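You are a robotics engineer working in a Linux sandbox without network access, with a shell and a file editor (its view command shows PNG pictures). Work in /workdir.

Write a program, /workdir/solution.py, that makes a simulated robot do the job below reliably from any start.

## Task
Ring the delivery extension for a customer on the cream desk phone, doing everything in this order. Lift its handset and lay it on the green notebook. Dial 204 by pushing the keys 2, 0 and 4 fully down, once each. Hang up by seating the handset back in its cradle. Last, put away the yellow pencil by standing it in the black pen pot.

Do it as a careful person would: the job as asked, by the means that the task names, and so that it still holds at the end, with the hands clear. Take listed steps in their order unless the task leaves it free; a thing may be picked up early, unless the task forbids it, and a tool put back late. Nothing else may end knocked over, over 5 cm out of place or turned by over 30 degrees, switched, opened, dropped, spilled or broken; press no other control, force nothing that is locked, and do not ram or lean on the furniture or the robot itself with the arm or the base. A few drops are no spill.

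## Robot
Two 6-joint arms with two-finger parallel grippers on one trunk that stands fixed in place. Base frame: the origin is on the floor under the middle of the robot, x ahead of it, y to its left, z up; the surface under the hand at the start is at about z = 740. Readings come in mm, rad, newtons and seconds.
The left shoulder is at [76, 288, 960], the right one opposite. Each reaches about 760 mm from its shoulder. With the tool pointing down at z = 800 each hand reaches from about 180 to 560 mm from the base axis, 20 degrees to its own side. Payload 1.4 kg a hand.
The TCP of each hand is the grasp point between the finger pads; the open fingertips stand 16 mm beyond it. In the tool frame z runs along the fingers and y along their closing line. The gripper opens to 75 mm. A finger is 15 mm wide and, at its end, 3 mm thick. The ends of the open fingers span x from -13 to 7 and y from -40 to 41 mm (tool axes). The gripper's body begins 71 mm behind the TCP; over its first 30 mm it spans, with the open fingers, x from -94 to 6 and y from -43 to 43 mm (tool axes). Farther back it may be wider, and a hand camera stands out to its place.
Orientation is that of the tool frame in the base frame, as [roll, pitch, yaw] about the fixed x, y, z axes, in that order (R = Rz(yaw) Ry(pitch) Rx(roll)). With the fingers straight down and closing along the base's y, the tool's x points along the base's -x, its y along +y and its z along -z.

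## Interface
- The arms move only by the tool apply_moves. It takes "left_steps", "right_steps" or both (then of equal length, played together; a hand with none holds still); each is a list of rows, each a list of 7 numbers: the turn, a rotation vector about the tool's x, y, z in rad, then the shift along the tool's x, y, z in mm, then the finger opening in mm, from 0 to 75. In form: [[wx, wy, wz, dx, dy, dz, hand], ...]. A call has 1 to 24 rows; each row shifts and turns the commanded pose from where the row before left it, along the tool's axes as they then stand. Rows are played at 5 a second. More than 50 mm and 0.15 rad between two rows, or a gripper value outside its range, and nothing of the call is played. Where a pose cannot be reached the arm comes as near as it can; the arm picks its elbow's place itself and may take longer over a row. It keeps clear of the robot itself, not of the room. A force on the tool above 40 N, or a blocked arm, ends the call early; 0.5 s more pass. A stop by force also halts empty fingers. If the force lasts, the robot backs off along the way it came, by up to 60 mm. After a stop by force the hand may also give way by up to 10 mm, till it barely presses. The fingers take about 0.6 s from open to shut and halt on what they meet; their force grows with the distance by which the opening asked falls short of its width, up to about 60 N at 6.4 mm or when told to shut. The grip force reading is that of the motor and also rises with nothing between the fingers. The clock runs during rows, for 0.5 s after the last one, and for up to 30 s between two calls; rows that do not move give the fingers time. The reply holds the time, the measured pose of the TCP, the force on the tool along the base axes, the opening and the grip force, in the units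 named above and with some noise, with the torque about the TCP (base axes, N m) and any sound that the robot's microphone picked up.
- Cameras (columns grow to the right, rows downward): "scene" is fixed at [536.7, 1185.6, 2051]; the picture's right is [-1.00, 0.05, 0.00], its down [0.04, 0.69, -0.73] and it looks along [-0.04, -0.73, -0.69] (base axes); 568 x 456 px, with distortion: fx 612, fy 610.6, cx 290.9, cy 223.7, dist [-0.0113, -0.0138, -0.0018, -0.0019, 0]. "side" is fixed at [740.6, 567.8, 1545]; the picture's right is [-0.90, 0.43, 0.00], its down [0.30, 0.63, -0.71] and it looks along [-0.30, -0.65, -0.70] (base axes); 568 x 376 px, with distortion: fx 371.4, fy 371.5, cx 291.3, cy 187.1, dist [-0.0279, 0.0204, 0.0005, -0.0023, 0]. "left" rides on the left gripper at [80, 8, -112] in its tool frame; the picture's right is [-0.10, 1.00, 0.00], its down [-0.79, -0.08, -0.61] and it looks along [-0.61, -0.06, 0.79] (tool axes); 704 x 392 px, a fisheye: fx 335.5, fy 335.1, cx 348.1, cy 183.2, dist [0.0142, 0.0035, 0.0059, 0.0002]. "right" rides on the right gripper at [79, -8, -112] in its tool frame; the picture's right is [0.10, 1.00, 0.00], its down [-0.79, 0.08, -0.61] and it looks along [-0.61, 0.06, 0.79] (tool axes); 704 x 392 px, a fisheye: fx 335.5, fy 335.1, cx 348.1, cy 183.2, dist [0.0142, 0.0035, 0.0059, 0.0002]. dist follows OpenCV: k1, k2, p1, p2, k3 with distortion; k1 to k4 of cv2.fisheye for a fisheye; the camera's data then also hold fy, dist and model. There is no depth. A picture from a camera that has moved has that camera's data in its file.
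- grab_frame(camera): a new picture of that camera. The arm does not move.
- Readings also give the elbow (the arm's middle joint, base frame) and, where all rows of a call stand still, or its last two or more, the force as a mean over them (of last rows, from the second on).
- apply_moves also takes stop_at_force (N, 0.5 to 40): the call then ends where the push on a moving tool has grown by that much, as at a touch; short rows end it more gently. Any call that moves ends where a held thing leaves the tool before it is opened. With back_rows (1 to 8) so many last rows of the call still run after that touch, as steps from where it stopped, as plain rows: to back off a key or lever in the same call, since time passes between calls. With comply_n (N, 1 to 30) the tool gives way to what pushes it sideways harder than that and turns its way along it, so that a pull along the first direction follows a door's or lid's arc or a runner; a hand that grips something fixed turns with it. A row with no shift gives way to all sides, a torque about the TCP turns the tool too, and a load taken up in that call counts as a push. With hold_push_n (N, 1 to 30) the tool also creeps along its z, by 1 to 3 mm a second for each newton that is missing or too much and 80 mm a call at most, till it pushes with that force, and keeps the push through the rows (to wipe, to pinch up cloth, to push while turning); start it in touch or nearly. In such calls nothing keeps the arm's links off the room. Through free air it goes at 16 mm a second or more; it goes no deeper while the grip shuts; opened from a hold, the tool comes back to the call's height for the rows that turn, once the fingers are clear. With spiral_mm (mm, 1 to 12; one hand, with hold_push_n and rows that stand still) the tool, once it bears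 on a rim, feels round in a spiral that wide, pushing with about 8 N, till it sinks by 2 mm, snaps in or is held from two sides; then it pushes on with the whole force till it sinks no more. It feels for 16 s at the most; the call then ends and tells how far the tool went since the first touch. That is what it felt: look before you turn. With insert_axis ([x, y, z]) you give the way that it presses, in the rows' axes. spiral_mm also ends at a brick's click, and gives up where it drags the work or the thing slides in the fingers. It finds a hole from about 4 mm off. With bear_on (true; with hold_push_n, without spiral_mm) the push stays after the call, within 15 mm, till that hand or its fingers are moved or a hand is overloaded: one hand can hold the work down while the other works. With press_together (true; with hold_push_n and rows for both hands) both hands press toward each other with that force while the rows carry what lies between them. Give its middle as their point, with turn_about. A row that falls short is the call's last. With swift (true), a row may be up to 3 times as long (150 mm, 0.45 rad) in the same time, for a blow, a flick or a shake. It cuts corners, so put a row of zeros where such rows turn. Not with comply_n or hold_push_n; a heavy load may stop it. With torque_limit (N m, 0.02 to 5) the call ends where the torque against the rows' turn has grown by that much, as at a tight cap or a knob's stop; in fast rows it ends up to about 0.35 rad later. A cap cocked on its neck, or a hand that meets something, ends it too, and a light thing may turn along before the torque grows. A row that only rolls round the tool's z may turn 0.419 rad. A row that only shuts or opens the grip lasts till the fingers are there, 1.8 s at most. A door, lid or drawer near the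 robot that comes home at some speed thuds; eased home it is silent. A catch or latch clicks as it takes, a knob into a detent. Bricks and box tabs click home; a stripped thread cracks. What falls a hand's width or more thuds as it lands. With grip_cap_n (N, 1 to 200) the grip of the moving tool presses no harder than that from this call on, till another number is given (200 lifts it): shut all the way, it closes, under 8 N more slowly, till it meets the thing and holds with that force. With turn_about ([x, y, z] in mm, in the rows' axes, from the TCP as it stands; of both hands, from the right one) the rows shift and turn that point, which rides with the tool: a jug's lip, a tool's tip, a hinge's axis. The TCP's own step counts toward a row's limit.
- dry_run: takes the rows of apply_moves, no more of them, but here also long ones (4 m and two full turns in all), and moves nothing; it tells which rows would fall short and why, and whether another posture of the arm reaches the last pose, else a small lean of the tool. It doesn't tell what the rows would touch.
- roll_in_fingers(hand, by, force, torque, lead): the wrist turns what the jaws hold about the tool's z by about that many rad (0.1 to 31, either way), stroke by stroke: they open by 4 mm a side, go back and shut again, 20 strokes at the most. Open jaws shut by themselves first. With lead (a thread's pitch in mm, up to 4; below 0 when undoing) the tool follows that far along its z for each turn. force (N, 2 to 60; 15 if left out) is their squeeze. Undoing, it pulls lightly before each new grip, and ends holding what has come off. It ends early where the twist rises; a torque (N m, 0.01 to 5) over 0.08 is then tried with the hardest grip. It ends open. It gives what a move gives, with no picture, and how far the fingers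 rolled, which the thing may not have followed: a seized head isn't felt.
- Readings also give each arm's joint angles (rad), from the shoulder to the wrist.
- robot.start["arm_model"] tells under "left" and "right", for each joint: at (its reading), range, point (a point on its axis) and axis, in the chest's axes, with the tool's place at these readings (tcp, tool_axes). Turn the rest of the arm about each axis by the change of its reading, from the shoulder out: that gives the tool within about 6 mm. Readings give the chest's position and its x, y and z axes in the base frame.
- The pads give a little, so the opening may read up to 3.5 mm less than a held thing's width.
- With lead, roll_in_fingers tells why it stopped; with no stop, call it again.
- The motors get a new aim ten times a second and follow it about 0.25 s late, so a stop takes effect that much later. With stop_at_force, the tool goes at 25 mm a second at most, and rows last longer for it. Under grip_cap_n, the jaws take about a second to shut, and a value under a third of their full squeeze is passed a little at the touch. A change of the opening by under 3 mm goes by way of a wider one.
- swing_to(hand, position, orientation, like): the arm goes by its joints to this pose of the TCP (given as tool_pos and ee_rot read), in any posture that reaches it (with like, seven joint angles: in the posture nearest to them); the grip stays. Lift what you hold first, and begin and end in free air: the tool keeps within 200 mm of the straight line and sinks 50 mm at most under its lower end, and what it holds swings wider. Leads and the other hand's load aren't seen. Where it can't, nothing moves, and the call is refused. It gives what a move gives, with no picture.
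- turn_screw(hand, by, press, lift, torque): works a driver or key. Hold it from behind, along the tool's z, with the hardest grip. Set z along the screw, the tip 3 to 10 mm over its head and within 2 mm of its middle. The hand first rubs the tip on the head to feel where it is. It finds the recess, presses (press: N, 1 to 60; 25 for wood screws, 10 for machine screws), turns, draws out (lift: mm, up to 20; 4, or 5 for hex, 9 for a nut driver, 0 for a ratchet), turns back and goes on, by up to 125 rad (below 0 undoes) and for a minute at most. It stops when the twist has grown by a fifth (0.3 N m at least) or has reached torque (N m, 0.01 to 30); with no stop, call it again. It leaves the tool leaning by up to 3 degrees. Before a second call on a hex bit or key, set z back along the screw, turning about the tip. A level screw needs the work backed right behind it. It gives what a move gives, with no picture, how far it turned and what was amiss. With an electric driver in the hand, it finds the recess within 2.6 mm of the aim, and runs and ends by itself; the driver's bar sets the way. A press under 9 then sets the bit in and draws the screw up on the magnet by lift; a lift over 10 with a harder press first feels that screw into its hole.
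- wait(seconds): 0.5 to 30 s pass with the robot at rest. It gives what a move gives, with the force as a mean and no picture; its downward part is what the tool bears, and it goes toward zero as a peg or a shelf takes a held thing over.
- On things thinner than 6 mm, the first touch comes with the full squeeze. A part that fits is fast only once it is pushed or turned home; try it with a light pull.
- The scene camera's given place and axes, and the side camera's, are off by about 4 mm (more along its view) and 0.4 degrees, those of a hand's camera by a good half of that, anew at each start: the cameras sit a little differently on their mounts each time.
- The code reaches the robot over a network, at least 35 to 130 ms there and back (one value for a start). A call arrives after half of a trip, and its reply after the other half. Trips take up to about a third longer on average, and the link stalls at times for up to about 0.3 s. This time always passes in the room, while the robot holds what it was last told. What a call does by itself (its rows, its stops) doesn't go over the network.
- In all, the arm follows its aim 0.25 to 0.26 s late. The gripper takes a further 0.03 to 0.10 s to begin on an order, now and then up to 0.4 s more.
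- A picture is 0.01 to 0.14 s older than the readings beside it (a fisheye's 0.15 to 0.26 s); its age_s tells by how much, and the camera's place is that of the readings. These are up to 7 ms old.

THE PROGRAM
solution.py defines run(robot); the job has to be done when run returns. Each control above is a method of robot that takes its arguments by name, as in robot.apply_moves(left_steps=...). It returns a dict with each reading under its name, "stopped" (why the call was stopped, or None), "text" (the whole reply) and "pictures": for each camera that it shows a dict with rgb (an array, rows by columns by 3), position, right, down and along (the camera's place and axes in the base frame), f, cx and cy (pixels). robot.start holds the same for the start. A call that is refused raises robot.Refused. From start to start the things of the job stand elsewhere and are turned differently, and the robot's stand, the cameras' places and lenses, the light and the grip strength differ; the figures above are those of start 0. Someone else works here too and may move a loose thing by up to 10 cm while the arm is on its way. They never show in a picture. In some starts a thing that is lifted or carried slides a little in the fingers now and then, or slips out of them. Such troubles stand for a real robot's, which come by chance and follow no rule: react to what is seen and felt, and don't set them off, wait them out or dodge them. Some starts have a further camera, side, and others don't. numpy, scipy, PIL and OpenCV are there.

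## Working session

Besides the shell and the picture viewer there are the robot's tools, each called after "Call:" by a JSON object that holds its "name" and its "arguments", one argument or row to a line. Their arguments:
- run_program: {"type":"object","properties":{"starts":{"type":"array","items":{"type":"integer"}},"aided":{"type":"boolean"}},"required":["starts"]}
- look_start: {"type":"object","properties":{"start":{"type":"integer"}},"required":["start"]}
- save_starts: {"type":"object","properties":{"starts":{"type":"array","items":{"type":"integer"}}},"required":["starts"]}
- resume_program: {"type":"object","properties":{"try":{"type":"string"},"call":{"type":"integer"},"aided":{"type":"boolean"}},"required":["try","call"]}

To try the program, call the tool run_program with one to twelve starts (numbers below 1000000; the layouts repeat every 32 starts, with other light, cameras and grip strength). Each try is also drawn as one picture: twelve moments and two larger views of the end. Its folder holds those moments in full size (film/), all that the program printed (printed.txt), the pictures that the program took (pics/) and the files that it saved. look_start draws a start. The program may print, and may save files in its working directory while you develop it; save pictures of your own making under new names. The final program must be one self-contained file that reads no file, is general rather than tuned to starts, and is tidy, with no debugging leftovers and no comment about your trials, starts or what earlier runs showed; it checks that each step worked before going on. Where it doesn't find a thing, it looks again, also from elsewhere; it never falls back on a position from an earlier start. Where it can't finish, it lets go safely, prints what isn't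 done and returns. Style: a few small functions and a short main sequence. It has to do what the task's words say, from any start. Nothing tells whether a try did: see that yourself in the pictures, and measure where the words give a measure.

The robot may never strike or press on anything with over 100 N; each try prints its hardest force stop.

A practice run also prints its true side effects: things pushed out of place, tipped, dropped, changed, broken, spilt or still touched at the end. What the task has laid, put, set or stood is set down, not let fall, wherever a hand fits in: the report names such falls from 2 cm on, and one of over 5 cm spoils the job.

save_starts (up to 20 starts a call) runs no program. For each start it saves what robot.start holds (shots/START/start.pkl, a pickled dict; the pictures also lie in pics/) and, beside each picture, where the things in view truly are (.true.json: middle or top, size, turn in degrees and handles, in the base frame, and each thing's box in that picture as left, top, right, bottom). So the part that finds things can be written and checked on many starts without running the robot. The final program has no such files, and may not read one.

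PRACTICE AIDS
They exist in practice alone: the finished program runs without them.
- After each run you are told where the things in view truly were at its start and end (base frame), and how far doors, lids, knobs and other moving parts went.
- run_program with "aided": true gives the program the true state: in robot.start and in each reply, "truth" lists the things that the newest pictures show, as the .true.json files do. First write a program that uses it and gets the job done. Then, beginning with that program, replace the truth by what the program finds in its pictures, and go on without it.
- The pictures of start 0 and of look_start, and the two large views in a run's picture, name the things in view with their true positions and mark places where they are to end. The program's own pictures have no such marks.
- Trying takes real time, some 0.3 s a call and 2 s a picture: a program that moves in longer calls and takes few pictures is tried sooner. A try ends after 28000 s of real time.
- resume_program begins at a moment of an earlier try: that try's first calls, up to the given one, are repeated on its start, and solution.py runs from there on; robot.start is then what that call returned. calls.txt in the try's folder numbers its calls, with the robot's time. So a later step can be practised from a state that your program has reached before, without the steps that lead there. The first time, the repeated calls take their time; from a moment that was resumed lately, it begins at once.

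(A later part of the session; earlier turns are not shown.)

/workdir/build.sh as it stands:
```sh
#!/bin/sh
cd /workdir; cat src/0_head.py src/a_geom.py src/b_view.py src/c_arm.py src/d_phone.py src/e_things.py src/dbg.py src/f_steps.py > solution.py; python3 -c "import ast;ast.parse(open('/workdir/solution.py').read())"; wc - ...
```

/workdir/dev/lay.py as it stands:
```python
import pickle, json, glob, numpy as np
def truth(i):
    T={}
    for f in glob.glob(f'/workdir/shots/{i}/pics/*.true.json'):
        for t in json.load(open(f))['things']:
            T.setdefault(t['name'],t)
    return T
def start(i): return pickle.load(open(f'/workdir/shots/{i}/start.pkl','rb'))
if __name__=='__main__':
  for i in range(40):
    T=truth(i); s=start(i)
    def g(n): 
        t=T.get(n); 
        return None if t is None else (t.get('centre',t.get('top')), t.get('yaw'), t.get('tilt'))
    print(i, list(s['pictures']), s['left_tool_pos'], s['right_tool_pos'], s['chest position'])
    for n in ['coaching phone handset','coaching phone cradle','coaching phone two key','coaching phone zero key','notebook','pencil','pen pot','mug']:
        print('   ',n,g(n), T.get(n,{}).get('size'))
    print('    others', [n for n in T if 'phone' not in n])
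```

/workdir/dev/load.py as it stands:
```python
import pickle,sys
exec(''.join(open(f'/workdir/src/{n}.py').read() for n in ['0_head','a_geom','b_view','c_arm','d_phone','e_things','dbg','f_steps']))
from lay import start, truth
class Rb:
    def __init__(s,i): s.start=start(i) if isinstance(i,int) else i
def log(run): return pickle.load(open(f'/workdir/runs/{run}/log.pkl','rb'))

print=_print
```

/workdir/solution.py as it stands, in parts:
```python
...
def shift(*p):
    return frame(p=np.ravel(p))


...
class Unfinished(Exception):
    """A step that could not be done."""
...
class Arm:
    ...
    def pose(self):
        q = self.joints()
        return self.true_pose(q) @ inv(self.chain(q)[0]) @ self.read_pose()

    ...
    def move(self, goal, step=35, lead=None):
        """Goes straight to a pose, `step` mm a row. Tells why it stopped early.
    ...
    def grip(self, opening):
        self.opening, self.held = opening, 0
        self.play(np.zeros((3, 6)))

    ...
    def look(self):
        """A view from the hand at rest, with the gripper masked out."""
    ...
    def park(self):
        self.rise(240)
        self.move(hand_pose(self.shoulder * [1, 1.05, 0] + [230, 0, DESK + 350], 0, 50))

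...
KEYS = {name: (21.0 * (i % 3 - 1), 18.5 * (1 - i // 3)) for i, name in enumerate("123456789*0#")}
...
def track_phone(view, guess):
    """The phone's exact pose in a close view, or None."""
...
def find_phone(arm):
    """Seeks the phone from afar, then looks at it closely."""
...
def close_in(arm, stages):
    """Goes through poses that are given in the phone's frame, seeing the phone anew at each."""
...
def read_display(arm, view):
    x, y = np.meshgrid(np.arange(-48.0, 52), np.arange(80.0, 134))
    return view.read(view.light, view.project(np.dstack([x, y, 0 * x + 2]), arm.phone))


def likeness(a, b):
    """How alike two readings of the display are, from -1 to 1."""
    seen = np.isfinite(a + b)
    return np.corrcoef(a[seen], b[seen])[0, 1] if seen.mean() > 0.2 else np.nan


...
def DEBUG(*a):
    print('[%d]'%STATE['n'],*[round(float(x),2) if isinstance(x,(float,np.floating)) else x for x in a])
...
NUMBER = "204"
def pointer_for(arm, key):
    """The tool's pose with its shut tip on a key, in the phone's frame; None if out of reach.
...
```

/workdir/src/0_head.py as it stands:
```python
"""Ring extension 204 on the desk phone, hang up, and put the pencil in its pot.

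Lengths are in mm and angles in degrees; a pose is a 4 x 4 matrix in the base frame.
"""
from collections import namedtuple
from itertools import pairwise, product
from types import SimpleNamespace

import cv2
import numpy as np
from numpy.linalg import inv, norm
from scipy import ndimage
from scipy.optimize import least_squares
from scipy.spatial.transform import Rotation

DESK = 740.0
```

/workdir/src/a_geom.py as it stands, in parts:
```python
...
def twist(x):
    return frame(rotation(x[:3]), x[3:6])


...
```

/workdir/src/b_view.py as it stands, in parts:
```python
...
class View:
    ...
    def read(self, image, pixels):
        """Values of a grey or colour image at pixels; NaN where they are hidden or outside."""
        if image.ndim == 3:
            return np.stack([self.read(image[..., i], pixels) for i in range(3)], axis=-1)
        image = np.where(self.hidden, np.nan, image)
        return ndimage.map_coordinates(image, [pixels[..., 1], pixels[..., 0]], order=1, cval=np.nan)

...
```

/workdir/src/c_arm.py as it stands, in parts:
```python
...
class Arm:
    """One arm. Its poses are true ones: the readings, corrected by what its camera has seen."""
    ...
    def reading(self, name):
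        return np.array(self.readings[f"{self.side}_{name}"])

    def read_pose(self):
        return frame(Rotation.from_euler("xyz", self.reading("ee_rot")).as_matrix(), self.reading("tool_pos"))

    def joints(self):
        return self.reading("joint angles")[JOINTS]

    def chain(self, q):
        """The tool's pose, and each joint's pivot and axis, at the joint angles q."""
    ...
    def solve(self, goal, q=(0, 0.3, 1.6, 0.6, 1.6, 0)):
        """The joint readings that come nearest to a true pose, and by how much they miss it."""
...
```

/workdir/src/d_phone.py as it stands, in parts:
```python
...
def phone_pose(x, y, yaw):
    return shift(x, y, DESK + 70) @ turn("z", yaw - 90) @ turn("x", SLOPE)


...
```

```bash
cd /workdir; cat > dev/ex5.py <<'E'

def dial(job):
    for arm in job.arms[::-1]:
        if arm.phone is None:
            find_phone(arm)
        if all(pointer_for(arm, key) is not None for key in NUMBER):
            break
        arm.park()
    arm.grip(0)
    key='2'
    pointer = pointer_for(arm, key)
    arm.move(arm.phone @ shift(0, 30, 100) @ pointer)
    close_in(arm, [shift(0, 10, 55) @ pointer])
    close_in(arm, [shift(0, 0, 20) @ pointer])
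    arm.move(arm.phone @ shift(0,0,13) @ pointer)
    arm.move(arm.phone @ shift(0,0,5) @ pointer)
    lead=arm.lead; extra=0
    def note(tag):
        v=arm.look(); T=track_phone(v,arm.phone)
        rd=inv(arm.phone)[:3] @ arm.pose() @ inv(pointer) @ [*KEYS[key], 0, 1] - [*KEYS[key], 0]
        vs=None if T is None else inv(T)[:3] @ arm.pose() @ inv(pointer) @ [*KEYS[key], 0, 1] - [*KEYS[key], 0]
        d=read_display(arm,v); DEBUG('key 2',tag,rd,vs,likeness(d,STATE.get('d',d))); STATE['d']=d
    for z in np.arange(4.5,-14,-0.5):
        arm.move(arm.phone @ shift(0,0,z) @ pointer, lead=lead)
        extra+= bool(extra or 'click' in arm.readings['text'])
        note(z)
        if extra>8: break
    for z in np.arange(z+1.5,z+24,1.5):
        arm.move(arm.phone @ shift(0,0,z) @ pointer, lead=lead)
        note(z)
    raise Unfinished('experiment')
E
./build.sh; cat dev/ex5.py >> solution.py
```

```text
1001 solution.py
```

Call:
{"name": "run_program", "arguments": {
  "starts": [15,5],
  "aided": true
}}

```text
start 15: the program ran to its end; ended at 285 s after 281 calls; force stops 0; side effects: none; picture: runs/012_start15/film.png
truly, at the start (base frame, mm): coaching phone handset middle [731.0, -11.0, 856.0], turned -90.0 degrees; notebook middle [398.0, 103.0, 746.0], turned 94.0 degrees; coaching phone two key middle [726.0, -114.0, 823.0], slid to 0.0 (shut 0.0, open 2.0); coaching phone zero key middle [691.0, -114.0, 780.0], slid to 0.0 (shut 0.0, open 2.0); coaching phone four key middle [715.0, -93.0, 809.0], slid to 0.0 (shut 0.0, open 2.0); coaching phone cradle top [746.0, -11.0, 844.0], turned -90.0 degrees; pencil middle [400.0, -191.0, 743.0], turned 180.0 degrees; pen pot middle [475.0, -366.0, 787.0], turned 31.0 degrees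; ballpoint middle [453.0, -354.0, 805.0], turned 121.0 degrees; ballpoint middle [476.0, -391.0, 805.0], turned 121.0 degrees; mug middle [640.0, -270.0, 787.0], turned 20.0 degrees
truly, at the end (base frame, mm): coaching phone handset middle [636.0, -60.0, 759.0], turned -179.0 degrees; notebook middle [398.0, 103.0, 746.0], turned 94.0 degrees; coaching phone two key middle [727.0, -114.0, 823.0], slid to 0.0 (shut 0.0, open 2.0); coaching phone zero key middle [691.0, -114.0, 780.0], slid to 0.0 (shut 0.0, open 2.0); coaching phone four key middle [715.0, -93.0, 809.0], slid to 0.0 (shut 0.0, open 2.0); coaching phone cradle top [747.0, -11.0, 844.0], turned -90.0 degrees; pencil middle [400.0, -191.0, 743.0], turned 180.0 degrees; pen pot middle [475.0, -366.0, 787.0], turned 31.0 degrees; coaching phone five key middle [715.0, -114.0, 809.0], slid to 0.0 (shut 0.0, open 2.0); coaching phone three key middle [727.0, -135.0, 823.0], slid to 0.0 (shut 0.0, open 2.0); coaching phone six key middle [715.0, -135.0, 809.0], slid to 0.0 (shut 0.0, open 2.0); coaching phone one key middle [727.0, -93.0, 823.0], slid to 0.0 (shut 0.0, open 2.0); coaching phone eight key middle [703.0, -114.0, 795.0], slid to 0.0 (shut 0.0, open 2.0); coaching phone nine key middle [703.0, -135.0, 795.0], slid to 0.0 (shut 0.0, open 2.0); coaching phone seven key middle [703.0, -93.0, 795.0], slid to 0.0 (shut 0.0, open 2.0); coaching phone hash key middle [691.0, -135.0, 780.0], slid to 0.0 (shut 0.0, open 2.0)
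truly, parts that move: coaching phone two key slides from 0 (shut) to 2 (open) mm: 0 at the start, 0 to 1.5 on the way, 0 at the end; coaching phone zero key slides from 0 (shut) to 2 (open) mm: 0 at the start, 0 to 0 on the way, 0 at the end; coaching phone four key slides from 0 (shut) to 2 (open) mm: 0 at the start, 0 to 0 on the way, 0 at the end; coaching phone speaker key slides from 0 (shut) to 2 (open) mm: 0 at the start, 0 to 0 on the way, 0 at the end; coaching phone hash key slides from 0 (shut) to 2 (open) mm: 0 at the start, 0 to 0 on the way, 0 at the end; coaching phone star key slides from 0 (shut) to 2 (open) mm: 0 at the start, 0 to 0 on the way, 0 at the end; coaching phone nine key slides from 0 (shut) to 2 (open) mm: 0 at the start, 0 to 0 on the way, 0 at the end; coaching phone eight key slides from 0 (shut) to 2 (open) mm: 0 at the start, 0 to 0 on the way, 0 at the end

start 5: the program ran to its end; ended at 180 s after 195 calls; force stops 0; side effects: none; picture: runs/012_start5/film.png
truly, at the start (base frame, mm): coaching phone handset middle [681.0, 89.0, 856.0], turned -90.0 degrees; notebook middle [390.0, 212.0, 746.0], turned 179.0 degrees; coaching phone two key middle [676.0, -14.0, 823.0], slid to 0.0 (shut 0.0, open 2.0); coaching phone zero key middle [641.0, -14.0, 780.0], slid to 0.0 (shut 0.0, open 2.0); coaching phone four key middle [665.0, 7.0, 809.0], slid to 0.0 (shut 0.0, open 2.0); coaching phone cradle top [696.0, 89.0, 844.0], turned -90.0 degrees; pencil middle [350.0, -91.0, 743.0], turned 180.0 degrees; pen pot middle [421.0, -159.0, 787.0], turned 21.0 degrees; ballpoint middle [401.0, -143.0, 805.0], turned 111.0 degrees; ballpoint middle [418.0, -184.0, 805.0], turned 111.0 degrees; mug middle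 [590.0, -170.0, 787.0], turned 20.0 degrees
truly, at the end (base frame, mm): coaching phone handset middle [387.0, 205.0, 772.0], turned -166.0 degrees; notebook middle [390.0, 212.0, 746.0], turned 179.0 degrees; coaching phone two key middle [676.0, -14.0, 823.0], slid to 0.0 (shut 0.0, open 2.0); coaching phone zero key middle [641.0, -14.0, 780.0], slid to 0.0 (shut 0.0, open 2.0); coaching phone four key middle [665.0, 7.0, 809.0], slid to 0.0 (shut 0.0, open 2.0); coaching phone cradle top [696.0, 89.0, 844.0], turned -90.0 degrees; pencil middle [350.0, -91.0, 743.0], turned 180.0 degrees; pen pot middle [421.0, -159.0, 787.0], turned 21.0 degrees; coaching phone five key middle [665.0, -14.0, 809.0], slid to 0.0 (shut 0.0, open 2.0); coaching phone three key middle [676.0, -35.0, 823.0], slid to 0.0 (shut 0.0, open 2.0); coaching phone six key middle [665.0, -35.0, 809.0], slid to 0.0 (shut 0.0, open 2.0); coaching phone one key middle [676.0, 7.0, 823.0], slid to 0.0 (shut 0.0, open 2.0); coaching phone eight key middle [653.0, -14.0, 795.0], slid to 0.0 (shut 0.0, open 2.0); coaching phone nine key middle [653.0, -35.0, 795.0], slid to 0.0 (shut 0.0, open 2.0); coaching phone seven key middle [653.0, 7.0, 795.0], slid to 0.0 (shut 0.0, open 2.0); coaching phone hash key middle [641.0, -35.0, 780.0], slid to 0.0 (shut 0.0, open 2.0)
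truly, parts that move: coaching phone two key slides from 0 (shut) to 2 (open) mm: 0 at the start, 0 to 1.5 on the way, 0 at the end; coaching phone zero key slides from 0 (shut) to 2 (open) mm: 0 at the start, 0 to 0 on the way, 0 at the end; coaching phone four key slides from 0 (shut) to 2 (open) mm: 0 at the start, 0 to 0 on the way, 0 at the end; coaching phone redial key slides from 0 (shut) to 2 (open) mm: 0 at the start, 0 to 0 on the way, 0 at the end; coaching phone star key slides from 0 (shut) to 2 (open) mm: 0 at the start, 0 to 0 on the way, 0 at the end; coaching phone seven key slides from 0 (shut) to 2 (open) mm: 0 at the start, 0 to 0 on the way, 0 at the end; coaching phone mail key slides from 0 (shut) to 2 (open) mm: 0 at the start, 0 to 0 on the way, 0 at the end; coaching phone eight key slides from 0 (shut) to 2 (open) mm: 0 at the start, 0 to 0 on the way, 0 at the end
```

```bash
cd /workdir; cut -c1-220 runs/012_start5/debug.txt | sed -n '/===== dial/,$p'; cut -c1-220 runs/012_start15/debug.txt
```

```text
[82] ===== dial
[85] search phone 0.49 [663.4   0.  828.4] 0.0
[88] track False 260 266
[88] right offs [-0.   0.1  0.1  2.  -0.1  0. ] [ 8.6 -0.3 -0. ] phone [-2.3 12.8 -0.6] 1.7
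[97] track False 106 235
[97] track True 212 223
[97] right offs [-0.   0.3  0.1  2.5 -0.4  1.2] [10.7 -1.9  1.7] phone [ 1.5 -0.   0.4] 0.6
[100] track False 209 225
[100] right offs [-0.   0.3  0.1  2.6 -0.4  1.4] [11.3 -2.2  2.2] phone [ 1.5 -0.9  0. ] 0.3
[105] track False 186 208
[105] key 2 4.5 [0.4 2.3 3.4] [0.2 2.  3.3] 1.0
[108] track False 188 208
[108] key 2 4.0 [0.3 2.  3.4] [0.3 1.8 3.2] 1.0
[111] track False 185 206
[111] key 2 3.5 [0.3 1.8 3.5] [0.4 1.7 3.1] 1.0
[114] track False 188 206
[114] key 2 3.0 [0.4 1.6 3.4] [0.5 1.6 3. ] 1.0
[117] track False 182 205
[117] key 2 2.5 [0.6 1.1 3. ] [0.6 1.2 2.6] 1.0
[120] track False 183 204
[120] key 2 2.0 [0.7 1.  2.7] [0.6 1.  2.4] 1.0
[123] track False 180 203
[123] key 2 1.5 [0.3 0.2 2.3] [0.7 0.3 1.8] 0.99
[124]   ! 131.7 None ['heard: click']
[126] track False 183 202
[126] key 2 1.0 [0.7 0.3 1.6] [0.6 0.3 1.4] 0.43
[129] track False 182 202
[129] key 2 0.5 [0.5 0.4 1.5] [0.6 0.3 1.2] 0.99
[132] track False 182 202
[132] key 2 0.0 [0.6 0.5 1.3] [0.6 0.4 1.2] 1.0
[135] track False 183 202
[135] key 2 -0.5 [0.6 0.5 1.3] [0.6 0.4 1.2] 1.0
[138] track False 182 202
[138] key 2 -1.0 [0.9 0.4 1.2] [0.6 0.4 1.2] 0.99
[141] track False 182 202
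[141] key 2 -1.5 [1.  0.4 1.2] [0.6 0.4 1.2] 1.0
[144] track False 180 202
[144] key 2 -2.0 [1.  0.5 1.1] [0.6 0.4 1.1] 1.0
[147] track False 182 202
[147] key 2 -2.5 [1.  0.4 1.1] [0.6 0.4 1.1] 1.0
[150] track False 183 201
[150] key 2 -3.0 [0.6 0.4 0.5] [0.4 0.3 0.3] 1.0
[153] track False 184 201
[153] key 2 -1.5 [0.4 0.5 0.6] [0.4 0.3 0.3] 0.99
[156] track False 180 201
[156] key 2 0.0 [0.2 0.7 0.5] [0.4 0.3 0.3] 0.99
[159] track False 181 202
[159] key 2 1.5 [0.3 0.8 0.4] [0.4 0.3 0.2] 1.0
[162] track False 180 202
[162] key 2 3.0 [0.2 0.8 0.6] [0.4 0.3 0.2] 1.0
[165] track False 182 202
[165] key 2 4.5 [-0.5  0.8  1.2] [0.4 0.3 0.6] 0.95
[168] track False 182 200
[168] key 2 6.0 [ 0.3 -1.6  1.8] [ 1.  -2.1  1.2] 0.59
[171] track False 180 199
[171] key 2 7.5 [-0.2 -2.5  2.2] [ 1.2 -2.8  1.4] 0.96
[174] track False 179 197
[174] key 2 9.0 [ 1.5 -8.1  2.9] [ 2.8 -8.8  1.5] 0.96
[177] track False 179 197
[177] key 2 10.5 [ 1.8 -8.2  3. ] [ 2.8 -8.9  1.6] 0.99
[180] track False 181 198
[180] key 2 12.0 [ 2.7 -9.7  5. ] [  4.  -10.5   3.8] 0.98
[183] track False 180 198
[183] key 2 13.5 [ 2.6 -9.9  6. ] [  4.4 -10.8   4.6] 0.97
[186] track False 185 203
[186] key 2 15.0 [  3.2 -12.3   7.3] [  5.3 -12.9   5.6] 0.98
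[189] track False 183 204
[189] key 2 16.5 [  3.2 -12.3   7.4] [  5.4 -12.9   5.8] 1.0
[192] track False 187 204
[192] key 2 18.0 [  3.7 -12.6   8.4] [  5.8 -13.2   6.8] 1.0
[195] track False 194 210
[195] key 2 19.5 [  3.3 -10.4  10.7] [  6. -11.   9.] 0.98
Traceback (most recent call last):
  File "solution.py", line 997, in run
    step(job)
    ~~~~^^^^^
  File "solution.py", line 1032, in dial
    raise Unfinished('experiment')
<run_path>.Unfinished: experiment

[6] align left 76 78 [-0.6  0.4 -2.5]
[12] align right 78 78 [ 4.6 -1.3 -2. ]
[14] ===== lay_handset
[17] search phone 0.42 [ 713.6 -110.6  780.1] -10.0
[20] track False 101 276
[20] track True 240 276
[20] left offs [-0.  -0.1 -0.  -1.2 -1.6  0.6] [-5.2  4.8 -0.6] phone [ -6.  -16.9   0.9] -0.9
[20] chose left [[0.59, 1.43, 0.66, -0.29, 2.15, 0.08]]
[22] overview green notebook 0.95 ([390.0, 107.0], 5) ([398.0, 103.0, 746.0], 94.0, 0)
[25] inspect green notebook 0.94 ([394.0, 103.0], 2) ([398.0, 103.0, 746.0], 94.0, 0)
[34] track False 121 271
[34] track True 246 270
[34] left offs [-0.   0.1 -0.1 -1.  -1.8  1.1] [-4.3  5.6 -0.1] phone [-2.9 -4.9  0.7] -0.3
[38] track False 228 261
[38] left offs [-0.   0.1 -0.1 -0.8 -1.8  1.3] [-3.7  5.8  0.5] phone [-4.1 -5.9 -0.1] -0.3
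[41] track False 199 249
[41] left offs [-0.   0.1 -0.1 -0.8 -1.8  1.4] [-3.4  5.9  1. ] phone [-2.2 -3.8  0.2] -0.3
[41] at grasp [-1.5 -2.1  0.8]
[43] take 41.8
[45] held 41.8 est [729.4 -15.1 855.5] -1 50 handset ([731.0, -12.0, 856.0], -90.0, 50)
[46] lift [-0.6  2.1 15.1] 41.8
[47]   ! 59.3 None ['heard: click, click, click, click']
[47] DROPPED [664.  -16.2 906.4]
[52] find handset ([610.0, -49.0, 759.0], -170.0, 0)
[65] take 0.0
[65] DROPPED [583.1 -12.7 796.2]
[70] find handset ([627.0, -54.0, 759.0], -180.0, 0)
[83] take 0.0
[83] DROPPED [588.   -8.4 792.5]
[88] find handset ([640.0, -58.0, 759.0], 180.0, 0)
[101] take 0.0
[101] DROPPED [596.9 -11.3 795.2]
[106] find handset ([636.0, -60.0, 759.0], -179.0, 0)
[107] ===== dial
[110] search phone 0.44 [ 715.9 -120.   812.3] 0.0
[113] track False 262 274
[113] right offs [ 0.  -0.  -0.  -0.3  0.6 -0.2] [-1.2  1.8 -0.1] phone [  6.4 -11.3   0.1] -3.5
[120] track False 125 243
[120] track True 230 244
[120] right offs [ 0.   0.2 -0.   0.2  0.8 -1.4] [1.1 3.1 2.2] phone [2.6 0.  0.5] -1.7
[123] track False 203 220
[123] right offs [ 0.   0.3 -0.   0.3  0.8 -1.6] [1.5 3.2 2.7] phone [2.  1.3 0.3] -1.5
[128] track False 174 206
[128] key 2 4.5 [-0.6  3.3  4.9] [-2.2  3.   5.4] 1.0
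[131] track False 177 206
[131] key 2 4.0 [-0.5  3.3  4.8] [-2.1  3.   5.3] 0.99
[134] track False 181 206
[134] key 2 3.5 [-0.5  3.3  4.8] [-2.1  3.   5.2] 0.99
[137] track False 173 202
[137] key 2 3.0 [-0.4  2.7  3.3] [-2.1  2.4  3.9] 0.99
[140] track False 175 202
[140] key 2 2.5 [-0.4  2.7  3.3] [-2.   2.5  3.9] 0.99
[143] track False 169 202
[143] key 2 2.0 [-0.5  3.2  2.7] [-2.1  2.8  3.3] 0.99
[146] track False 172 202
[146] key 2 1.5 [-0.4  3.2  2.7] [-2.   2.9  3.3] 0.99
[149] track False 172 201
[149] key 2 1.0 [-0.6  3.1  1.6] [-2.1  2.8  2.1] 0.99
[152] track False 170 201
[152] key 2 0.5 [-0.6  3.3  1.6] [-2.   2.9  2. ] 0.99
[155] track False 169 201
[155] key 2 0.0 [-0.6  3.3  1.6] [-1.9  2.9  1.9] 0.99
[157]   ! 197.8 None ['heard: click']
[158] track False 172 200
[158] key 2 -0.5 [-0.4  3.1  0.3] [-2.   2.9  0.9] 0.98
[161] track False 172 200
[161] key 2 -1.0 [-0.5  3.1  0.3] [-2.   2.9  0.8] 0.99
[164] track False 169 199
[164] key 2 -1.5 [-0.4  3.1 -0.1] [-2.1  2.9  0.6] 0.99
[167] track False 167 199
[167] key 2 -2.0 [-0.7  3.1 -0.4] [-2.1  2.9  0.2] 0.97
[170] track False 171 199
[170] key 2 -2.5 [-0.8  3.1 -0.4] [-2.1  2.9  0.2] 0.99
[173] track False 167 199
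[173] key 2 -3.0 [-0.6  3.1 -0.9] [-2.1  2.8 -0.3] 0.98
[176] track False 170 199
[176] key 2 -3.5 [-0.6  3.1 -0.9] [-2.1  2.8 -0.3] 0.99
[179] track False 171 199
[179] key 2 -4.0 [-0.6  3.1 -1. ] [-2.1  2.9 -0.3] 0.99
[182] track False 168 199
[182] key 2 -4.5 [-0.6  3.1 -1. ] [-2.1  2.9 -0.3] 0.99
[185] track False 168 199
[185] key 2 -5.0 [-0.7  3.  -1.1] [-2.1  2.9 -0.3] 0.99
[188] track False 170 199
[188] key 2 -5.5 [-0.6  2.9 -1. ] [-2.1  2.9 -0.2] 0.98
[191] track False 169 199
[191] key 2 -6.0 [-0.6  2.9 -1. ] [-2.1  2.9 -0.3] 0.99
[194] track False 166 199
[194] key 2 -6.5 [-0.6  2.9 -1.1] [-2.1  2.9 -0.3] 0.99
[197] track False 170 199
[197] key 2 -7.0 [-0.6  2.9 -1.2] [-2.1  2.9 -0.3] 0.99
[200] track False 170 199
[200] key 2 -7.5 [-0.8  2.9 -1.2] [-2.1  2.9 -0.3] 0.98
[203] track False 167 199
[203] key 2 -8.0 [-0.7  2.9 -1.2] [-2.1  2.9 -0.3] 0.99
[206] track False 170 199
[206] key 2 -8.5 [-0.7  2.8 -1.3] [-2.1  2.9 -0.3] 0.99
[209] track False 172 199
[209] key 2 -9.0 [-0.8  2.8 -1.3] [-2.1  2.9 -0.3] 0.99
[212] track False 171 199
[212] key 2 -9.5 [-0.8  2.9 -1.4] [-2.1  2.9 -0.3] 0.99
[215] track False 170 199
[215] key 2 -10.0 [-0.8  2.8 -1.5] [-2.1  2.9 -0.4] 0.99
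[218] track False 170 199
[218] key 2 -10.5 [-1.   2.8 -1.4] [-2.1  2.9 -0.4] 0.99
[221] track False 172 199
[221] key 2 -11.0 [-1.1  3.  -1.5] [-2.1  2.9 -0.3] 0.98
[224] track False 175 199
[224] key 2 -11.5 [-1.7  2.8 -1.6] [-2.1  2.9 -0.4] 0.95
[227] track False 173 199
[227] key 2 -12.0 [-1.7  2.8 -1.6] [-2.2  2.9 -0.4] 0.99
[230] track False 169 199
[230] key 2 -12.5 [-2.   2.7 -1.6] [-2.2  2.9 -0.3] 0.98
[233] track False 172 199
[233] key 2 -13.0 [-1.5  2.8 -1.9] [-2.2  2.9 -0.4] 0.95
[236] track False 170 199
[236] key 2 -13.5 [-2.6  2.5 -1.5] [-2.2  3.  -0.3] 0.88
[239] track False 172 199
[239] key 2 -12.0 [-2.7  2.6 -1.5] [-2.2  3.  -0.4] 0.99
[242] track False 170 199
[242] key 2 -10.5 [-2.7  2.7 -1.4] [-2.1  2.9 -0.5] 0.99
[245] track False 172 199
[245] key 2 -9.0 [-3.   3.2 -1.2] [-2.1  2.9 -0.4] 0.95
[248] track False 171 199
[248] key 2 -7.5 [-3.2  3.2 -1. ] [-2.1  2.9 -0.4] 0.98
[251] track False 171 199
[251] key 2 -6.0 [-3.2  3.3 -0.9] [-2.2  3.  -0.4] 0.99
[254] track False 166 199
[254] key 2 -4.5 [-3.3  3.4 -0.8] [-2.2  3.  -0.2] 0.99
[257] track False 168 199
[257] key 2 -3.0 [-3.6  3.3 -0.4] [-2.2  3.  -0.2] 0.98
[260] track False 168 199
[260] key 2 -1.5 [-3.4  3.3 -0.3] [-2.2  2.9 -0.2] 0.98
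[263] track False 171 199
[263] key 2 0.0 [-3.5  3.2 -0.2] [-2.2  3.  -0.1] 0.98
[266] track False 164 199
[266] key 2 1.5 [-3.4  3.4  0. ] [-2.2  2.9  0. ] 0.97
[269] track False 165 198
[269] key 2 3.0 [-3.1  1.9  0.5] [-1.9  1.6  0.4] 0.99
[272] track False 166 193
[272] key 2 4.5 [-2.5 -0.4  0.7] [-1.3 -0.8  0.7] 0.99
[275] track False 160 192
[275] key 2 6.0 [-1.3 -5.1  0.9] [-0.5 -5.8  0.7] 0.96
[278] track False 162 192
[278] key 2 7.5 [ 0.1 -8.8  1. ] [ 0.1 -9.7  0.9] 0.9
[281] track False 166 195
[281] key 2 9.0 [ 2.1 -9.3  0.8] [  2.2 -10.5   1. ] 0.99
Traceback (most recent call last):
  File "solution.py", line 997, in run
    step(job)
    ~~~~^^^^^
  File "solution.py", line 1032, in dial
    raise Unfinished('experiment')
<run_path>.Unfinished: experiment
```

View /workdir/runs/012_start15/film.png

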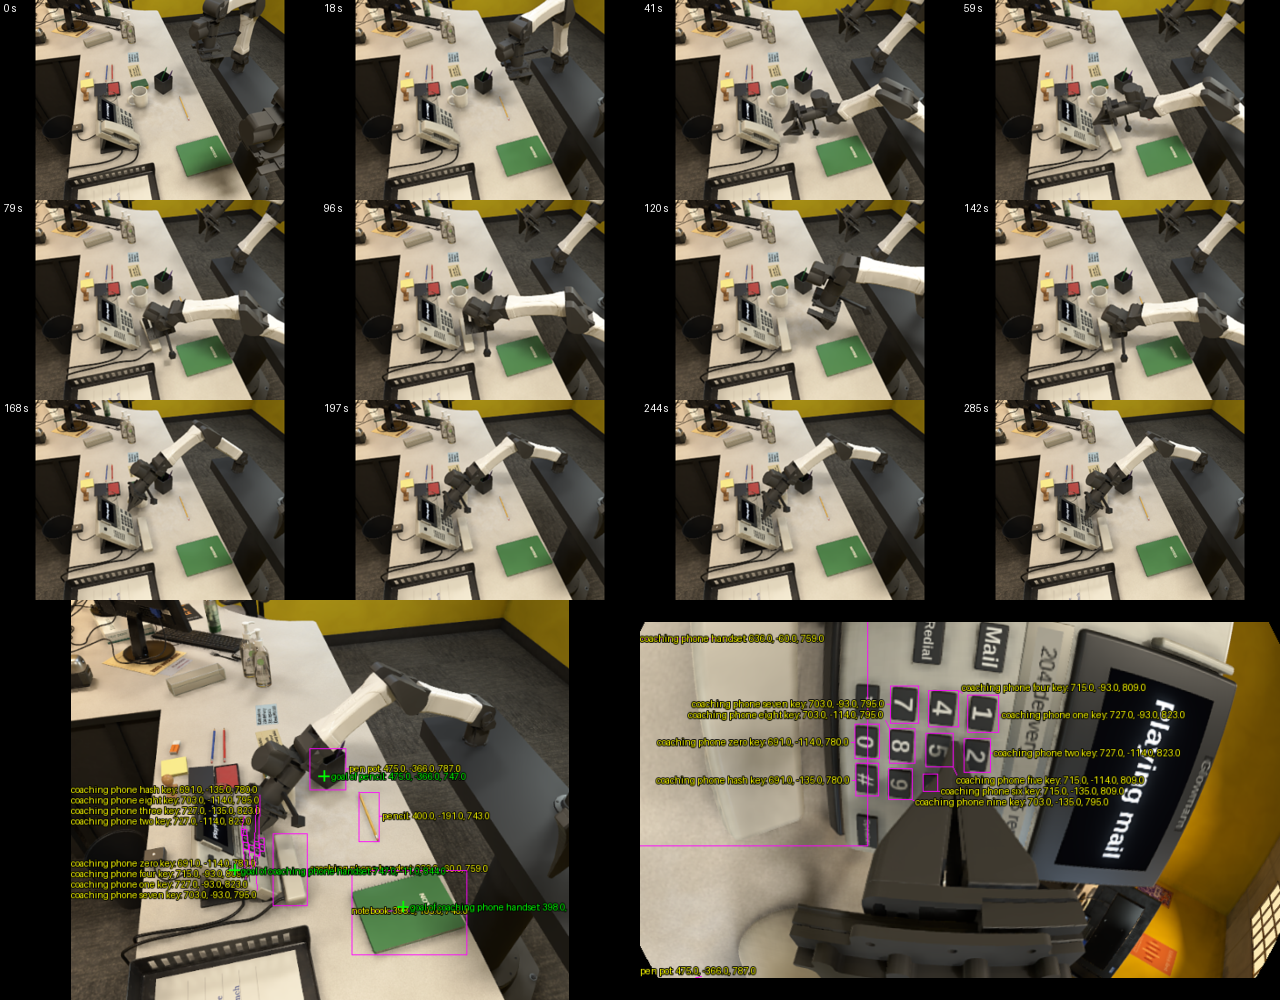

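```bash
cd /workdir/dev; cat > kp.py <<'E'
exec(open('load.py').read())
run,side,n0,n1=sys.argv[1],sys.argv[2],int(sys.argv[3]),int(sys.argv[4])
i=int(run.split('start')[1]); s=start(i%32); R=dict(s); a=Arm(Rb(i%32),side,R); a.low-=1; a.high+=1
L=log(run)['log']; C=None; last=None; D=[];TT=[]
for n,(name,k,out) in enumerate(L,1):
    rows=k.get(side+'_steps')
    if C is None: C=a.read_pose()
    for r in rows or []: C=C@twist(np.array(r[:6]))
    if side+'_joint angles' in out: R.update(out)
    if out.get('stopped'): C=a.read_pose()
    if n0<=n<=n1 and name=='wait':
        q=a.joints(); off=inv(a.chain(q)[0])@a.read_pose(); qc=a.solve(C@inv(off),q)[0]
        T,piv,ax=a.chain(q); J=np.vstack([np.cross(ax,T[:3,3]-piv).T/1000,ax.T])
        tau=J.T@np.r_[a.reading('wrist_force'),a.reading('torque')]
        if last is None: last=q; nrm=phone_pose(0,0,0)[:3,:3]; print('normal/up per joint',(nrm[:,2]@J[:3]*1000).round(),(nrm[:,1]@J[:3]*1000).round())
        print(n,'cmd-read',((qc-q)*1000).round().astype(int),'moved',((q-last)*1000).round().astype(int),'tau',tau.round(2).tolist(),a.reading('wrist_force')@nrm); last=q
        D.append(qc-q);TT.append(tau)
D=np.array(D);TT=np.array(TT)
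print([np.polyfit(D[:,j],TT[:,j],1).round(2).tolist() for j in range(6)])
E
python3 kp.py 012_start5 right 103 195; python3 kp.py 012_start15 right 126 281 | awk 'NR%2==1'
```

```text
normal/up per joint [ 222. -337.  -97.    3.  -81.   -5.] [-186. -561. -464. -234.   38.   44.]
104 cmd-read [-2  9  1  9 -3 -3] moved [0 0 0 0 0 0] tau [-0.0, -1.11, -0.99, -0.5, -0.01, 0.15] [-0.8  2.1 -0.2]
107 cmd-read [-3 11 -3 10 -3 -4] moved [0 0 0 0 2 0] tau [0.23, -1.14, -0.44, -0.07, -0.12, 0.02] [0.4 0.5 2.7]
110 cmd-read [-3 13 -9 13 -3 -4] moved [0 0 0 0 0 0] tau [0.5, -0.01, 0.2, 0.15, -0.16, -0.0] [-0.2 -0.7  1.2]
113 cmd-read [ -4  16 -13  14  -5  -6] moved [ 0  0  0  0 -2  0] tau [-0.16, -0.36, 0.14, 0.19, -0.03, -0.02] [ 1.2 -0.5  2. ]
116 cmd-read [ -4  17 -15  13  -7  -7] moved [0 2 0 0 0 0] tau [-0.31, 0.16, 1.31, 0.96, -0.05, -0.14] [ 3.5 -3.4  5.4]
119 cmd-read [ -4  18 -17  14  -7  -7] moved [0 0 0 0 0 0] tau [0.42, 0.14, 1.3, 0.99, -0.22, -0.1] [ 2.4 -3.5  5.8]
122 cmd-read [ -5  18 -20  17  -8  -6] moved [ 0  2 -2  0  2  0] tau [0.82, -0.29, 1.02, 0.84, -0.32, -0.13] [ 1.9 -3.3  6.4]
125 cmd-read [ -3  10   4 -10  -4  -1] moved [ -2  10 -28  30  -4  -5] tau [0.31, 0.6, 1.85, 1.32, -0.19, -0.19] [ 3.3 -4.9  6.6]
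128 cmd-read [ -4  10  10 -19  -5  -1] moved [ 0  4 -7  7  0  0] tau [0.68, 0.65, 1.93, 1.38, -0.25, -0.22] [ 2.9 -5.2  7. ]
131 cmd-read [ -3  12   4 -13  -4  -2] moved [ 0  0 -2  0 -2  0] tau [0.26, -0.62, 0.07, 0.27, -0.11, -0.03] [ 0.7 -0.4  2.9]
134 cmd-read [ -4  14   0 -11  -4  -2] moved [0 0 0 0 0 0] tau [0.35, -0.87, -0.06, 0.22, -0.1, -0.03] [ 0.6 -0.2  3.4]
137 cmd-read [-4 17 -5 -9 -4 -2] moved [-2  0  0  0  0 -2] tau [0.45, 0.35, 1.57, 1.21, -0.21, -0.17] [ 2.7 -4.1  6.3]
140 cmd-read [-3 18 -7 -8 -1 -1] moved [ 0  0  0  0 -1  0] tau [0.7, -0.69, 0.39, 0.52, -0.26, -0.04] [ 1.  -1.6  5. ]
143 cmd-read [-3 20 -9 -8 -1 -1] moved [0 1 0 0 0 0] tau [0.54, -0.09, 0.85, 0.76, -0.21, -0.1] [ 1.4 -2.3  4.6]
146 cmd-read [ -3  22 -13  -6  -1  -2] moved [ 0  0  0 -2 -2  0] tau [0.7, -0.62, 0.36, 0.48, -0.26, -0.08] [ 0.9 -1.4  4.5]
149 cmd-read [ -4  21 -10  -7  -1  -2] moved [ 0  4 -7  4  0  0] tau [0.08, -1.15, -0.22, 0.15, -0.05, -0.02] [1.1 0.  3.7]
152 cmd-read [ -4  14   0 -10  -1  -2] moved [0 0 0 0 0 0] tau [0.7, -0.79, -0.09, 0.15, -0.18, -0.02] [-0.  -0.4  3.2]
155 cmd-read [-3  7  7 -9 -1 -1] moved [0 0 0 0 0 0] tau [-0.68, -1.38, -1.42, -0.76, 0.25, 0.15] [-0.6  3.5 -1.5]
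158 cmd-read [-2  2 11 -4  0  0] moved [ 0 -2  7 -9  0  0] tau [-0.2, -1.27, -1.56, -0.9, 0.18, 0.2] [-1.9  3.8 -2.5]
161 cmd-read [-2 -2 12  2 -1  0] moved [ 0 -3  9 -9  0  0] tau [-0.51, -1.11, -1.73, -1.06, 0.27, 0.22] [-2.1  4.4 -4. ]
164 cmd-read [-2 -7 20  0  1  2] moved [ 2 -4  4 -3  0  0] tau [0.14, -1.72, -2.15, -1.26, 0.05, 0.21] [-3.   5.  -3.3]
167 cmd-read [-1 -7 11  6  3  4] moved [  0  -7  21 -13   0   0] tau [-0.03, -0.68, -1.27, -0.84, 0.1, 0.15] [-2.1  3.  -3.2]
170 cmd-read [ -2 -13  17   4   2   4] moved [ 2 -2  3  0  0  2] tau [-0.08, -0.42, -1.52, -1.09, 0.13, 0.13] [-3.   3.8 -5.5]
173 cmd-read [  0 -12   2   6   5   4] moved [ 0 -5 19  0  0  0] tau [-0.49, 0.52, -0.66, -0.65, 0.24, 0.14] [-1.8  2.  -5.4]
176 cmd-read [  0 -16   8   5   4   3] moved [0 0 0 0 0 0] tau [-0.58, 0.11, -1.12, -0.93, 0.26, 0.17] [-2.1  3.  -5.9]
179 cmd-read [  1 -14   5  -2   5   5] moved [ -2 -10  14   2   0   0] tau [-0.35, 0.29, -1.08, -0.92, 0.22, 0.19] [-2.6  2.9 -6.2]
182 cmd-read [  1 -17   9  -3   6   6] moved [ 2 -4  6  0  0  0] tau [-0.23, -0.34, -1.61, -1.17, 0.18, 0.2] [-3.1  4.  -6.2]
185 cmd-read [  1 -15   1  -1   6   8] moved [ 0 -7 13 -2  0  0] tau [-0.08, 0.21, -1.1, -0.89, 0.13, 0.18] [-2.9  2.8 -5.9]
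188 cmd-read [  2 -18   2   0   5   4] moved [ 0 -1  2  0  2  4] tau [-0.48, 0.43, -0.92, -0.8, 0.23, 0.14] [-2.2  2.7 -6.1]
191 cmd-read [  2 -19   3  -2   4   3] moved [ 0 -6  9 -1  0  0] tau [-0.46, -0.16, -1.27, -0.92, 0.24, 0.16] [-2.2  3.3 -5.3]
194 cmd-read [  2 -18   5  -1   6   4] moved [ 1 -7  3  0  0  0] tau [-0.39, 0.36, -1.06, -0.87, 0.24, 0.16] [-2.6  3.  -6.4]
[[-138.11, -0.22], [-9.93, -0.32], [-75.66, -0.27], [-13.35, -0.14], [35.87, 0.02], [23.9, 0.04]]
normal/up per joint [ 143. -337.  -99.    3.  -77.   -3.] [-120. -577. -466. -235.   17.   44.]
130 cmd-read [-2 10  1  0 -4 -3] moved [0 0 0 0 0 0] tau [-0.15, -0.4, 0.52, 0.49, -0.14, -0.09] [ 1.6 -2.1  4.7]
136 cmd-read [-2  8  3 -2 -5 -4] moved [ 0  7 -9  4  0  0] tau [0.62, 0.42, 1.4, 1.01, -0.35, -0.18] [ 1.1 -4.3  6.1]
142 cmd-read [-2  9  5 -4 -5 -4] moved [ 0  4 -7  3  0  0] tau [0.0, 0.23, 1.28, 0.97, -0.18, -0.19] [ 2.  -4.   6.2]
148 cmd-read [-2  8  7 -5 -5 -4] moved [-2  7 -7  2 -1  0] tau [0.69, 0.22, 1.21, 0.93, -0.39, -0.14] [ 0.9 -3.9  6. ]
154 cmd-read [-2 12  2 -5 -5 -4] moved [0 0 0 0 0 0] tau [0.67, 0.12, 1.14, 0.88, -0.38, -0.19] [ 1.  -3.9  6.2]
160 cmd-read [-2 11  3 -4 -5 -4] moved [0 0 0 0 0 0] tau [0.42, -0.15, 0.95, 0.8, -0.26, -0.14] [ 1.2 -3.4  6.3]
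166 cmd-read [ -2   9  12 -16  -5  -4] moved [ 0  4 -9  7  0  0] tau [0.09, 0.3, 1.69, 1.33, -0.27, -0.22] [ 2.5 -5.4  8.4]
172 cmd-read [ -3  10  13 -20  -4  -5] moved [ 0  3 -7  7 -2 -2] tau [0.56, -0.15, 1.19, 1.02, -0.39, -0.15] [ 1.5 -4.4  7.8]
178 cmd-read [ -3  14  10 -22  -3  -5] moved [-2  2 -1  4 -2  0] tau [0.69, -0.21, 1.32, 1.15, -0.45, -0.19] [ 1.6 -4.8  8.9]
184 cmd-read [ -2  18   2 -19   0  -5] moved [0 0 0 0 0 0] tau [0.58, -0.84, 0.85, 0.94, -0.44, -0.13] [ 1.6 -3.8  9.1]
190 cmd-read [ -2  22  -1 -22   2  -6] moved [ 0  0  0  0 -1  0] tau [0.44, 0.52, 1.91, 1.49, -0.38, -0.24] [ 2.2 -6.   8.9]
196 cmd-read [ -2  22   4 -31   5  -4] moved [ -1   4 -12  11  -4  -2] tau [0.15, -1.23, 0.85, 1.08, -0.41, -0.17] [ 2.7 -4.2 10.9]
202 cmd-read [ -1  21  11 -43   9   0] moved [  0   5 -12  12  -2  -2] tau [0.37, -1.3, 0.86, 1.13, -0.48, -0.17] [ 2.5 -4.3 11.4]
208 cmd-read [  0  26   3 -39  14  -1] moved [0 0 0 0 0 0] tau [0.28, -1.18, 1.14, 1.36, -0.49, -0.21] [ 3.  -5.1 12.4]
214 cmd-read [  0  27   5 -46  16   1] moved [-2  0 -2  0  0  0] tau [0.19, -1.71, 0.8, 1.24, -0.5, -0.18] [ 3.1 -4.5 13. ]
220 cmd-read [  1  25  16 -61  20   3] moved [  0   5 -12  11  -2  -1] tau [-0.31, -1.71, 0.77, 1.25, -0.36, -0.18] [ 3.8 -4.3 12.8]
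226 cmd-read [  0  32   0 -48  23   4] moved [0 0 0 0 0 0] tau [-0.41, -3.43, -1.73, -0.43, -0.09, 0.17] [1.1 2.9 5.7]
232 cmd-read [  1  37  -8 -44  25   2] moved [-2  0  0  0 -2  0] tau [-0.53, -2.5, 0.28, 1.04, -0.34, -0.15] [ 4.1 -3.4 13.5]
238 cmd-read [  1  32   1 -49  25   3] moved [0 0 0 0 0 0] tau [0.46, -2.39, -0.07, 0.72, -0.52, -0.09] [ 1.9 -2.  11. ]
244 cmd-read [  2  14  31 -60  27   4] moved [ 0 -1  4 -5  0  0] tau [-0.47, -3.35, -2.0, -0.73, -0.07, 0.2] [0.7 3.8 3.7]
250 cmd-read [  3   8  30 -42  27   5] moved [  0  -5  10 -13   0   0] tau [-1.14, -2.84, -2.11, -0.98, 0.17, 0.21] [1.  4.7 0.6]
256 cmd-read [  4   0  31 -27  27   6] moved [  0  -3  10 -10   0   0] tau [-1.47, -2.77, -2.46, -1.3, 0.32, 0.24] [ 0.8  6.  -1.9]
262 cmd-read [  3  -7  31 -10  23   8] moved [  0  -4  10 -10   2   0] tau [-0.75, -1.03, -1.31, -0.81, 0.27, 0.12] [-0.1  3.6 -3. ]
268 cmd-read [  2 -11  26   3  15   8] moved [ 0 -5 14 -5  4  0] tau [-0.98, -0.22, -1.01, -0.76, 0.4, 0.11] [-0.1  3.3 -5. ]
274 cmd-read [  3 -13  10   9  11   7] moved [ 2 -7 26 -9  4  2] tau [-0.4, -0.63, -1.59, -1.11, 0.32, 0.17] [-1.5  4.4 -6.1]
280 cmd-read [  1 -22  10   1   2   3] moved [ 0 -5 11 -2 10  5] tau [-0.63, 0.34, -0.9, -0.79, 0.36, 0.13] [-0.9  3.  -6.5]
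```

```bash
cd /workdir/dev; python3 - <<'E'
exec(open('load.py').read())
L=log('012_start15')['log']
for n in (43,46,47,48): 
    name,k,out=L[n-1]; print(n,name,np.round(k.get('left_steps',[]),2).tolist()); print(out['text'][:900]); print([ (t['name'],t['centre'],t['yaw'],t['tilt']) for t in out.get('truth') or [] if 'handset' in t['name']])
E
ls ../runs/007_start0 ../runs/012_start15/film; grep -n -i -B3 -A6 "drop\|left the" ../runs/007_start0/debug.txt ../runs/007_start0/printed.txt | cut -c1-250 | head -50
```

```text
43 apply_moves [[0.0, 0.0, 0.0, 0.0, 0.0, 0.0, 0.0], [0.0, 0.0, 0.0, 0.0, 0.0, 0.0, 0.0], [0.0, 0.0, 0.0, 0.0, 0.0, 0.0, 0.0]]
time: 54.1
left_tool_pos: [708.7, -14.2, 837.5]
left_ee_rot: [2.916, 1.382, 2.937]
left_wrist_force: [-2.8, 1.1, 0.2]
left_mean force: [-2.31, 1.08, 0.18]
left_torque: [-0.05, -0.2, 0.01]
left_opening: 41.8
left_grip_force: 52.3
left_joint angles: [0.574, 1.367, 0.0, 0.792, -0.367, 2.157, 0.082]
left_elbow: [294.0, 148.9, 1013.9]
right_tool_pos: [287.0, -314.9, 1091.5]
right_ee_rot: [3.14, 0.7, 3.136]
right_wrist_force: [-0.1, 0.9, -0.2]
right_mean force: [0.28, 0.7, 0.37]
right_torque: [0.01, -0.01, -0.05]
right_opening: 74.9
right_grip_force: 0.1
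right_joint angles: [-0.094, -0.543, 0.0, 1.868, 1.119, 1.513, -0.068]
right_elbow: [-56.1, -288.9, 1186.0]
left joints allow a turn about the tool's z of: [1.047, -1.92]
chest position: [-0.0, -0.3, 960.0]
chest axes: [[1.0, 0.0, 0.0], [0.0, 1.0, 0.0], [0.0, 0.0, 1.0]]
[('coaching phone handset', [731.0, -12.0, 856.0], -90.0, 50)]
46 apply_moves [[-0.0, -0.0, -0.0, -1.28, -2.29, -1.65, 0.0], [-0.0, -0.0, -0.0, -4.5, 0.29, -3.11, 0.0], [-0.0, -0.0, -0.0, -4.5, 0.28, -3.1, 0.0], [-0.0, -0.0, -0.0, -4.5, 0.28, -3.09, 0.0], [-0.0, -0.0, -0.0, -4.51, 0.27, -3.08, 0.0], [-0.0, -0.0, -0.0, -4.51, 0.27, -3.08, 0.0]]
time: 57.2
left_tool_pos: [696.6, -11.9, 848.1]
left_ee_rot: [2.888, 1.372, 2.909]
left_wrist_force: [13.0, -8.3, -5.7]
left_torque: [-0.03, -0.03, -0.01]
left_opening: 41.8
left_grip_force: 52.1
left_joint angles: [0.583, 1.276, 0.0, 0.929, -0.4, 2.168, 0.082]
left_elbow: [287.0, 150.1, 1037.1]
right_tool_pos: [287.0, -314.9, 1091.5]
right_ee_rot: [3.14, 0.698, 3.137]
right_wrist_force: [0.6, 1.2, -1.0]
right_torque: [0.02, 0.01, -0.1]
right_opening: 74.9
right_grip_force: 0.1
right_joint angles: [-0.094, -0.543, 0.0, 1.868, 1.119, 1.513, -0.068]
right_elbow: [-56.1, -288.9, 1186.0]
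left joints allow a turn about the tool's z of: [2.094, -1.92]
chest position: [-0.0, -0.3, 960.0]
chest axes: [[1.0, 0.0, 0.0], [0.0, 1.0, 0.0], [0.0, 0.0, 1.0]]
[('coaching phone handset', [720.0, -7.0, 865.0], -90.0, 49)]
47 apply_moves [[0.0, -0.0, -0.0, -0.02, -0.03, 0.03, 0.0], [-0.0, -0.0, -0.0, -10.62, 0.27, -9.75, 0.0], [-0.0, -0.0, -0.0, -10.65, 0.23, -9.7, 0.0], [-0.0, -0.0, -0.0, -10.69, 0.2, -9.65, 0.0], [-0.0, -0.0, -0.0, -10.72, 0.17, -9.6, 0.0]]
time: 59.3
left_tool_pos: [666.4, -15.4, 904.2]
left_ee_rot: [2.934, 1.402, 2.956]
left_wrist_force: [5.1, -3.4, -1.1]
left_torque: [-0.02, 0.01, -0.03]
left_opening: 0.0
left_grip_force: 40.6
left_joint angles: [0.62, 1.051, 0.0, 1.175, -0.449, 2.208, 0.087]
left_elbow: [262.9, 155.1, 1091.1]
right_tool_pos: [287.1, -314.7, 1091.5]
right_ee_rot: [3.14, 0.698, 3.137]
right_wrist_force: [0.2, 1.3, -0.2]
right_torque: [0.01, 0.03, -0.06]
right_opening: 74.9
right_grip_force: 0.0
right_joint angles: [-0.094, -0.543, 0.0, 1.868, 1.119, 1.513, -0.068]
right_elbow: [-56.1, -288.9, 1186.0]
left joints allow a turn about the tool's z of: [2.094, -1.92]
chest position: [-0.0, -0.3, 960.0]
chest axes: [[1.0, 0.0, 0.0], [0.0, 1.0, 0.0], [0.0, 0.0, 1.0]]
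heard: click, click, click, click
[('coaching phone handset', [609.0, -50.0, 761.0], -170.0, 1)]
48 apply_moves [[0.0, 0.0, 0.0, 0.0, 0.0, 0.0, 75.0], [0.0, 0.0, 0.0, 0.0, 0.0, 0.0, 75.0], [0.0, 0.0, 0.0, 0.0, 0.0, 0.0, 75.0]]
time: 61.5
left_tool_pos: [666.4, -14.8, 903.1]
left_ee_rot: [2.927, 1.4, 2.951]
left_wrist_force: [0.5, -0.1, -0.6]
left_mean force: [-0.37, 0.52, -0.13]
left_torque: [-0.03, 0.01, 0.02]
left_opening: 74.9
left_grip_force: 0.1
left_joint angles: [0.62, 1.051, 0.0, 1.173, -0.445, 2.206, 0.089]
left_elbow: [262.9, 155.1, 1091.1]
right_tool_pos: [287.1, -314.7, 1091.5]
right_ee_rot: [3.14, 0.698, 3.137]
right_wrist_force: [0.3, 1.1, 0.6]
right_mean force: [0.24, 0.81, 0.48]
right_torque: [0.01, 0.0, -0.06]
right_opening: 74.9
right_grip_force: 0.0
right_joint angles: [-0.094, -0.543, 0.0, 1.868, 1.119, 1.513, -0.068]
right_elbow: [-56.1, -288.9, 1186.0]
left joints allow a turn about the tool's z of: [2.094, -1.92]
chest position: [-0.0, -0.3, 960.0]
chest axes: [[1.0, 0.0, 0.0], [0.0, 1.0, 0.0], [0.0, 0.0, 1.0]]
[('coaching phone handset', [610.0, -49.0, 759.0], -170.0, 0)]
../runs/007_start0:
calls.txt
film
film.png
log.pkl
pics
printed.txt
solution.py

../runs/012_start15/film:
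00_0s.png
01_18s.png
02_41s.png
03_59s.png
04_79s.png
05_96s.png
06_120s.png
07_142s.png
08_168s.png
09_197s.png
10_244s.png
11_285s.png
../runs/007_start0/printed.txt-148-[153]   ! 175.7 None ['stops so far: 1, the hardest at 40 N']
../runs/007_start0/printed.txt-149-[154]   ! 177.2 None ['stops so far: 1, the hardest at 40 N']
../runs/007_start0/printed.txt-150-[154] grip 41.1
../runs/007_start0/printed.txt:151:[155]   ! 179.9 stopped in row 7 (left hand): the held thing left the tool; the commanded pose is now the measured one ['stops so far: 1, the hardest at 40 N', 'stopped in row 7 (left hand): the held thing left the 
../runs/007_start0/printed.txt-152-[156]   ! 181.0 None ['stops so far: 1, the hardest at 40 N']
../runs/007_start0/printed.txt-153-[157] held 0.0 est [392.7 169.2 873.1] 6 -0 handset ([388.0, 185.0, 772.0], -87.0, 0)
../runs/007_start0/printed.txt-154-[158]   ! 184.1 None ['stops so far: 1, the hardest at 40 N']
../runs/007_start0/printed.txt-155-[159]   ! 185.0 None ['stops so far: 1, the hardest at 40 N']
../runs/007_start0/printed.txt-156-[160]   ! 186.1 None ['stops so far: 1, the hardest at 40 N']
../runs/007_start0/printed.txt-157-[161] track False 173 174grep: ../runs/007_start0/debug.txt: No such file or directory
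```

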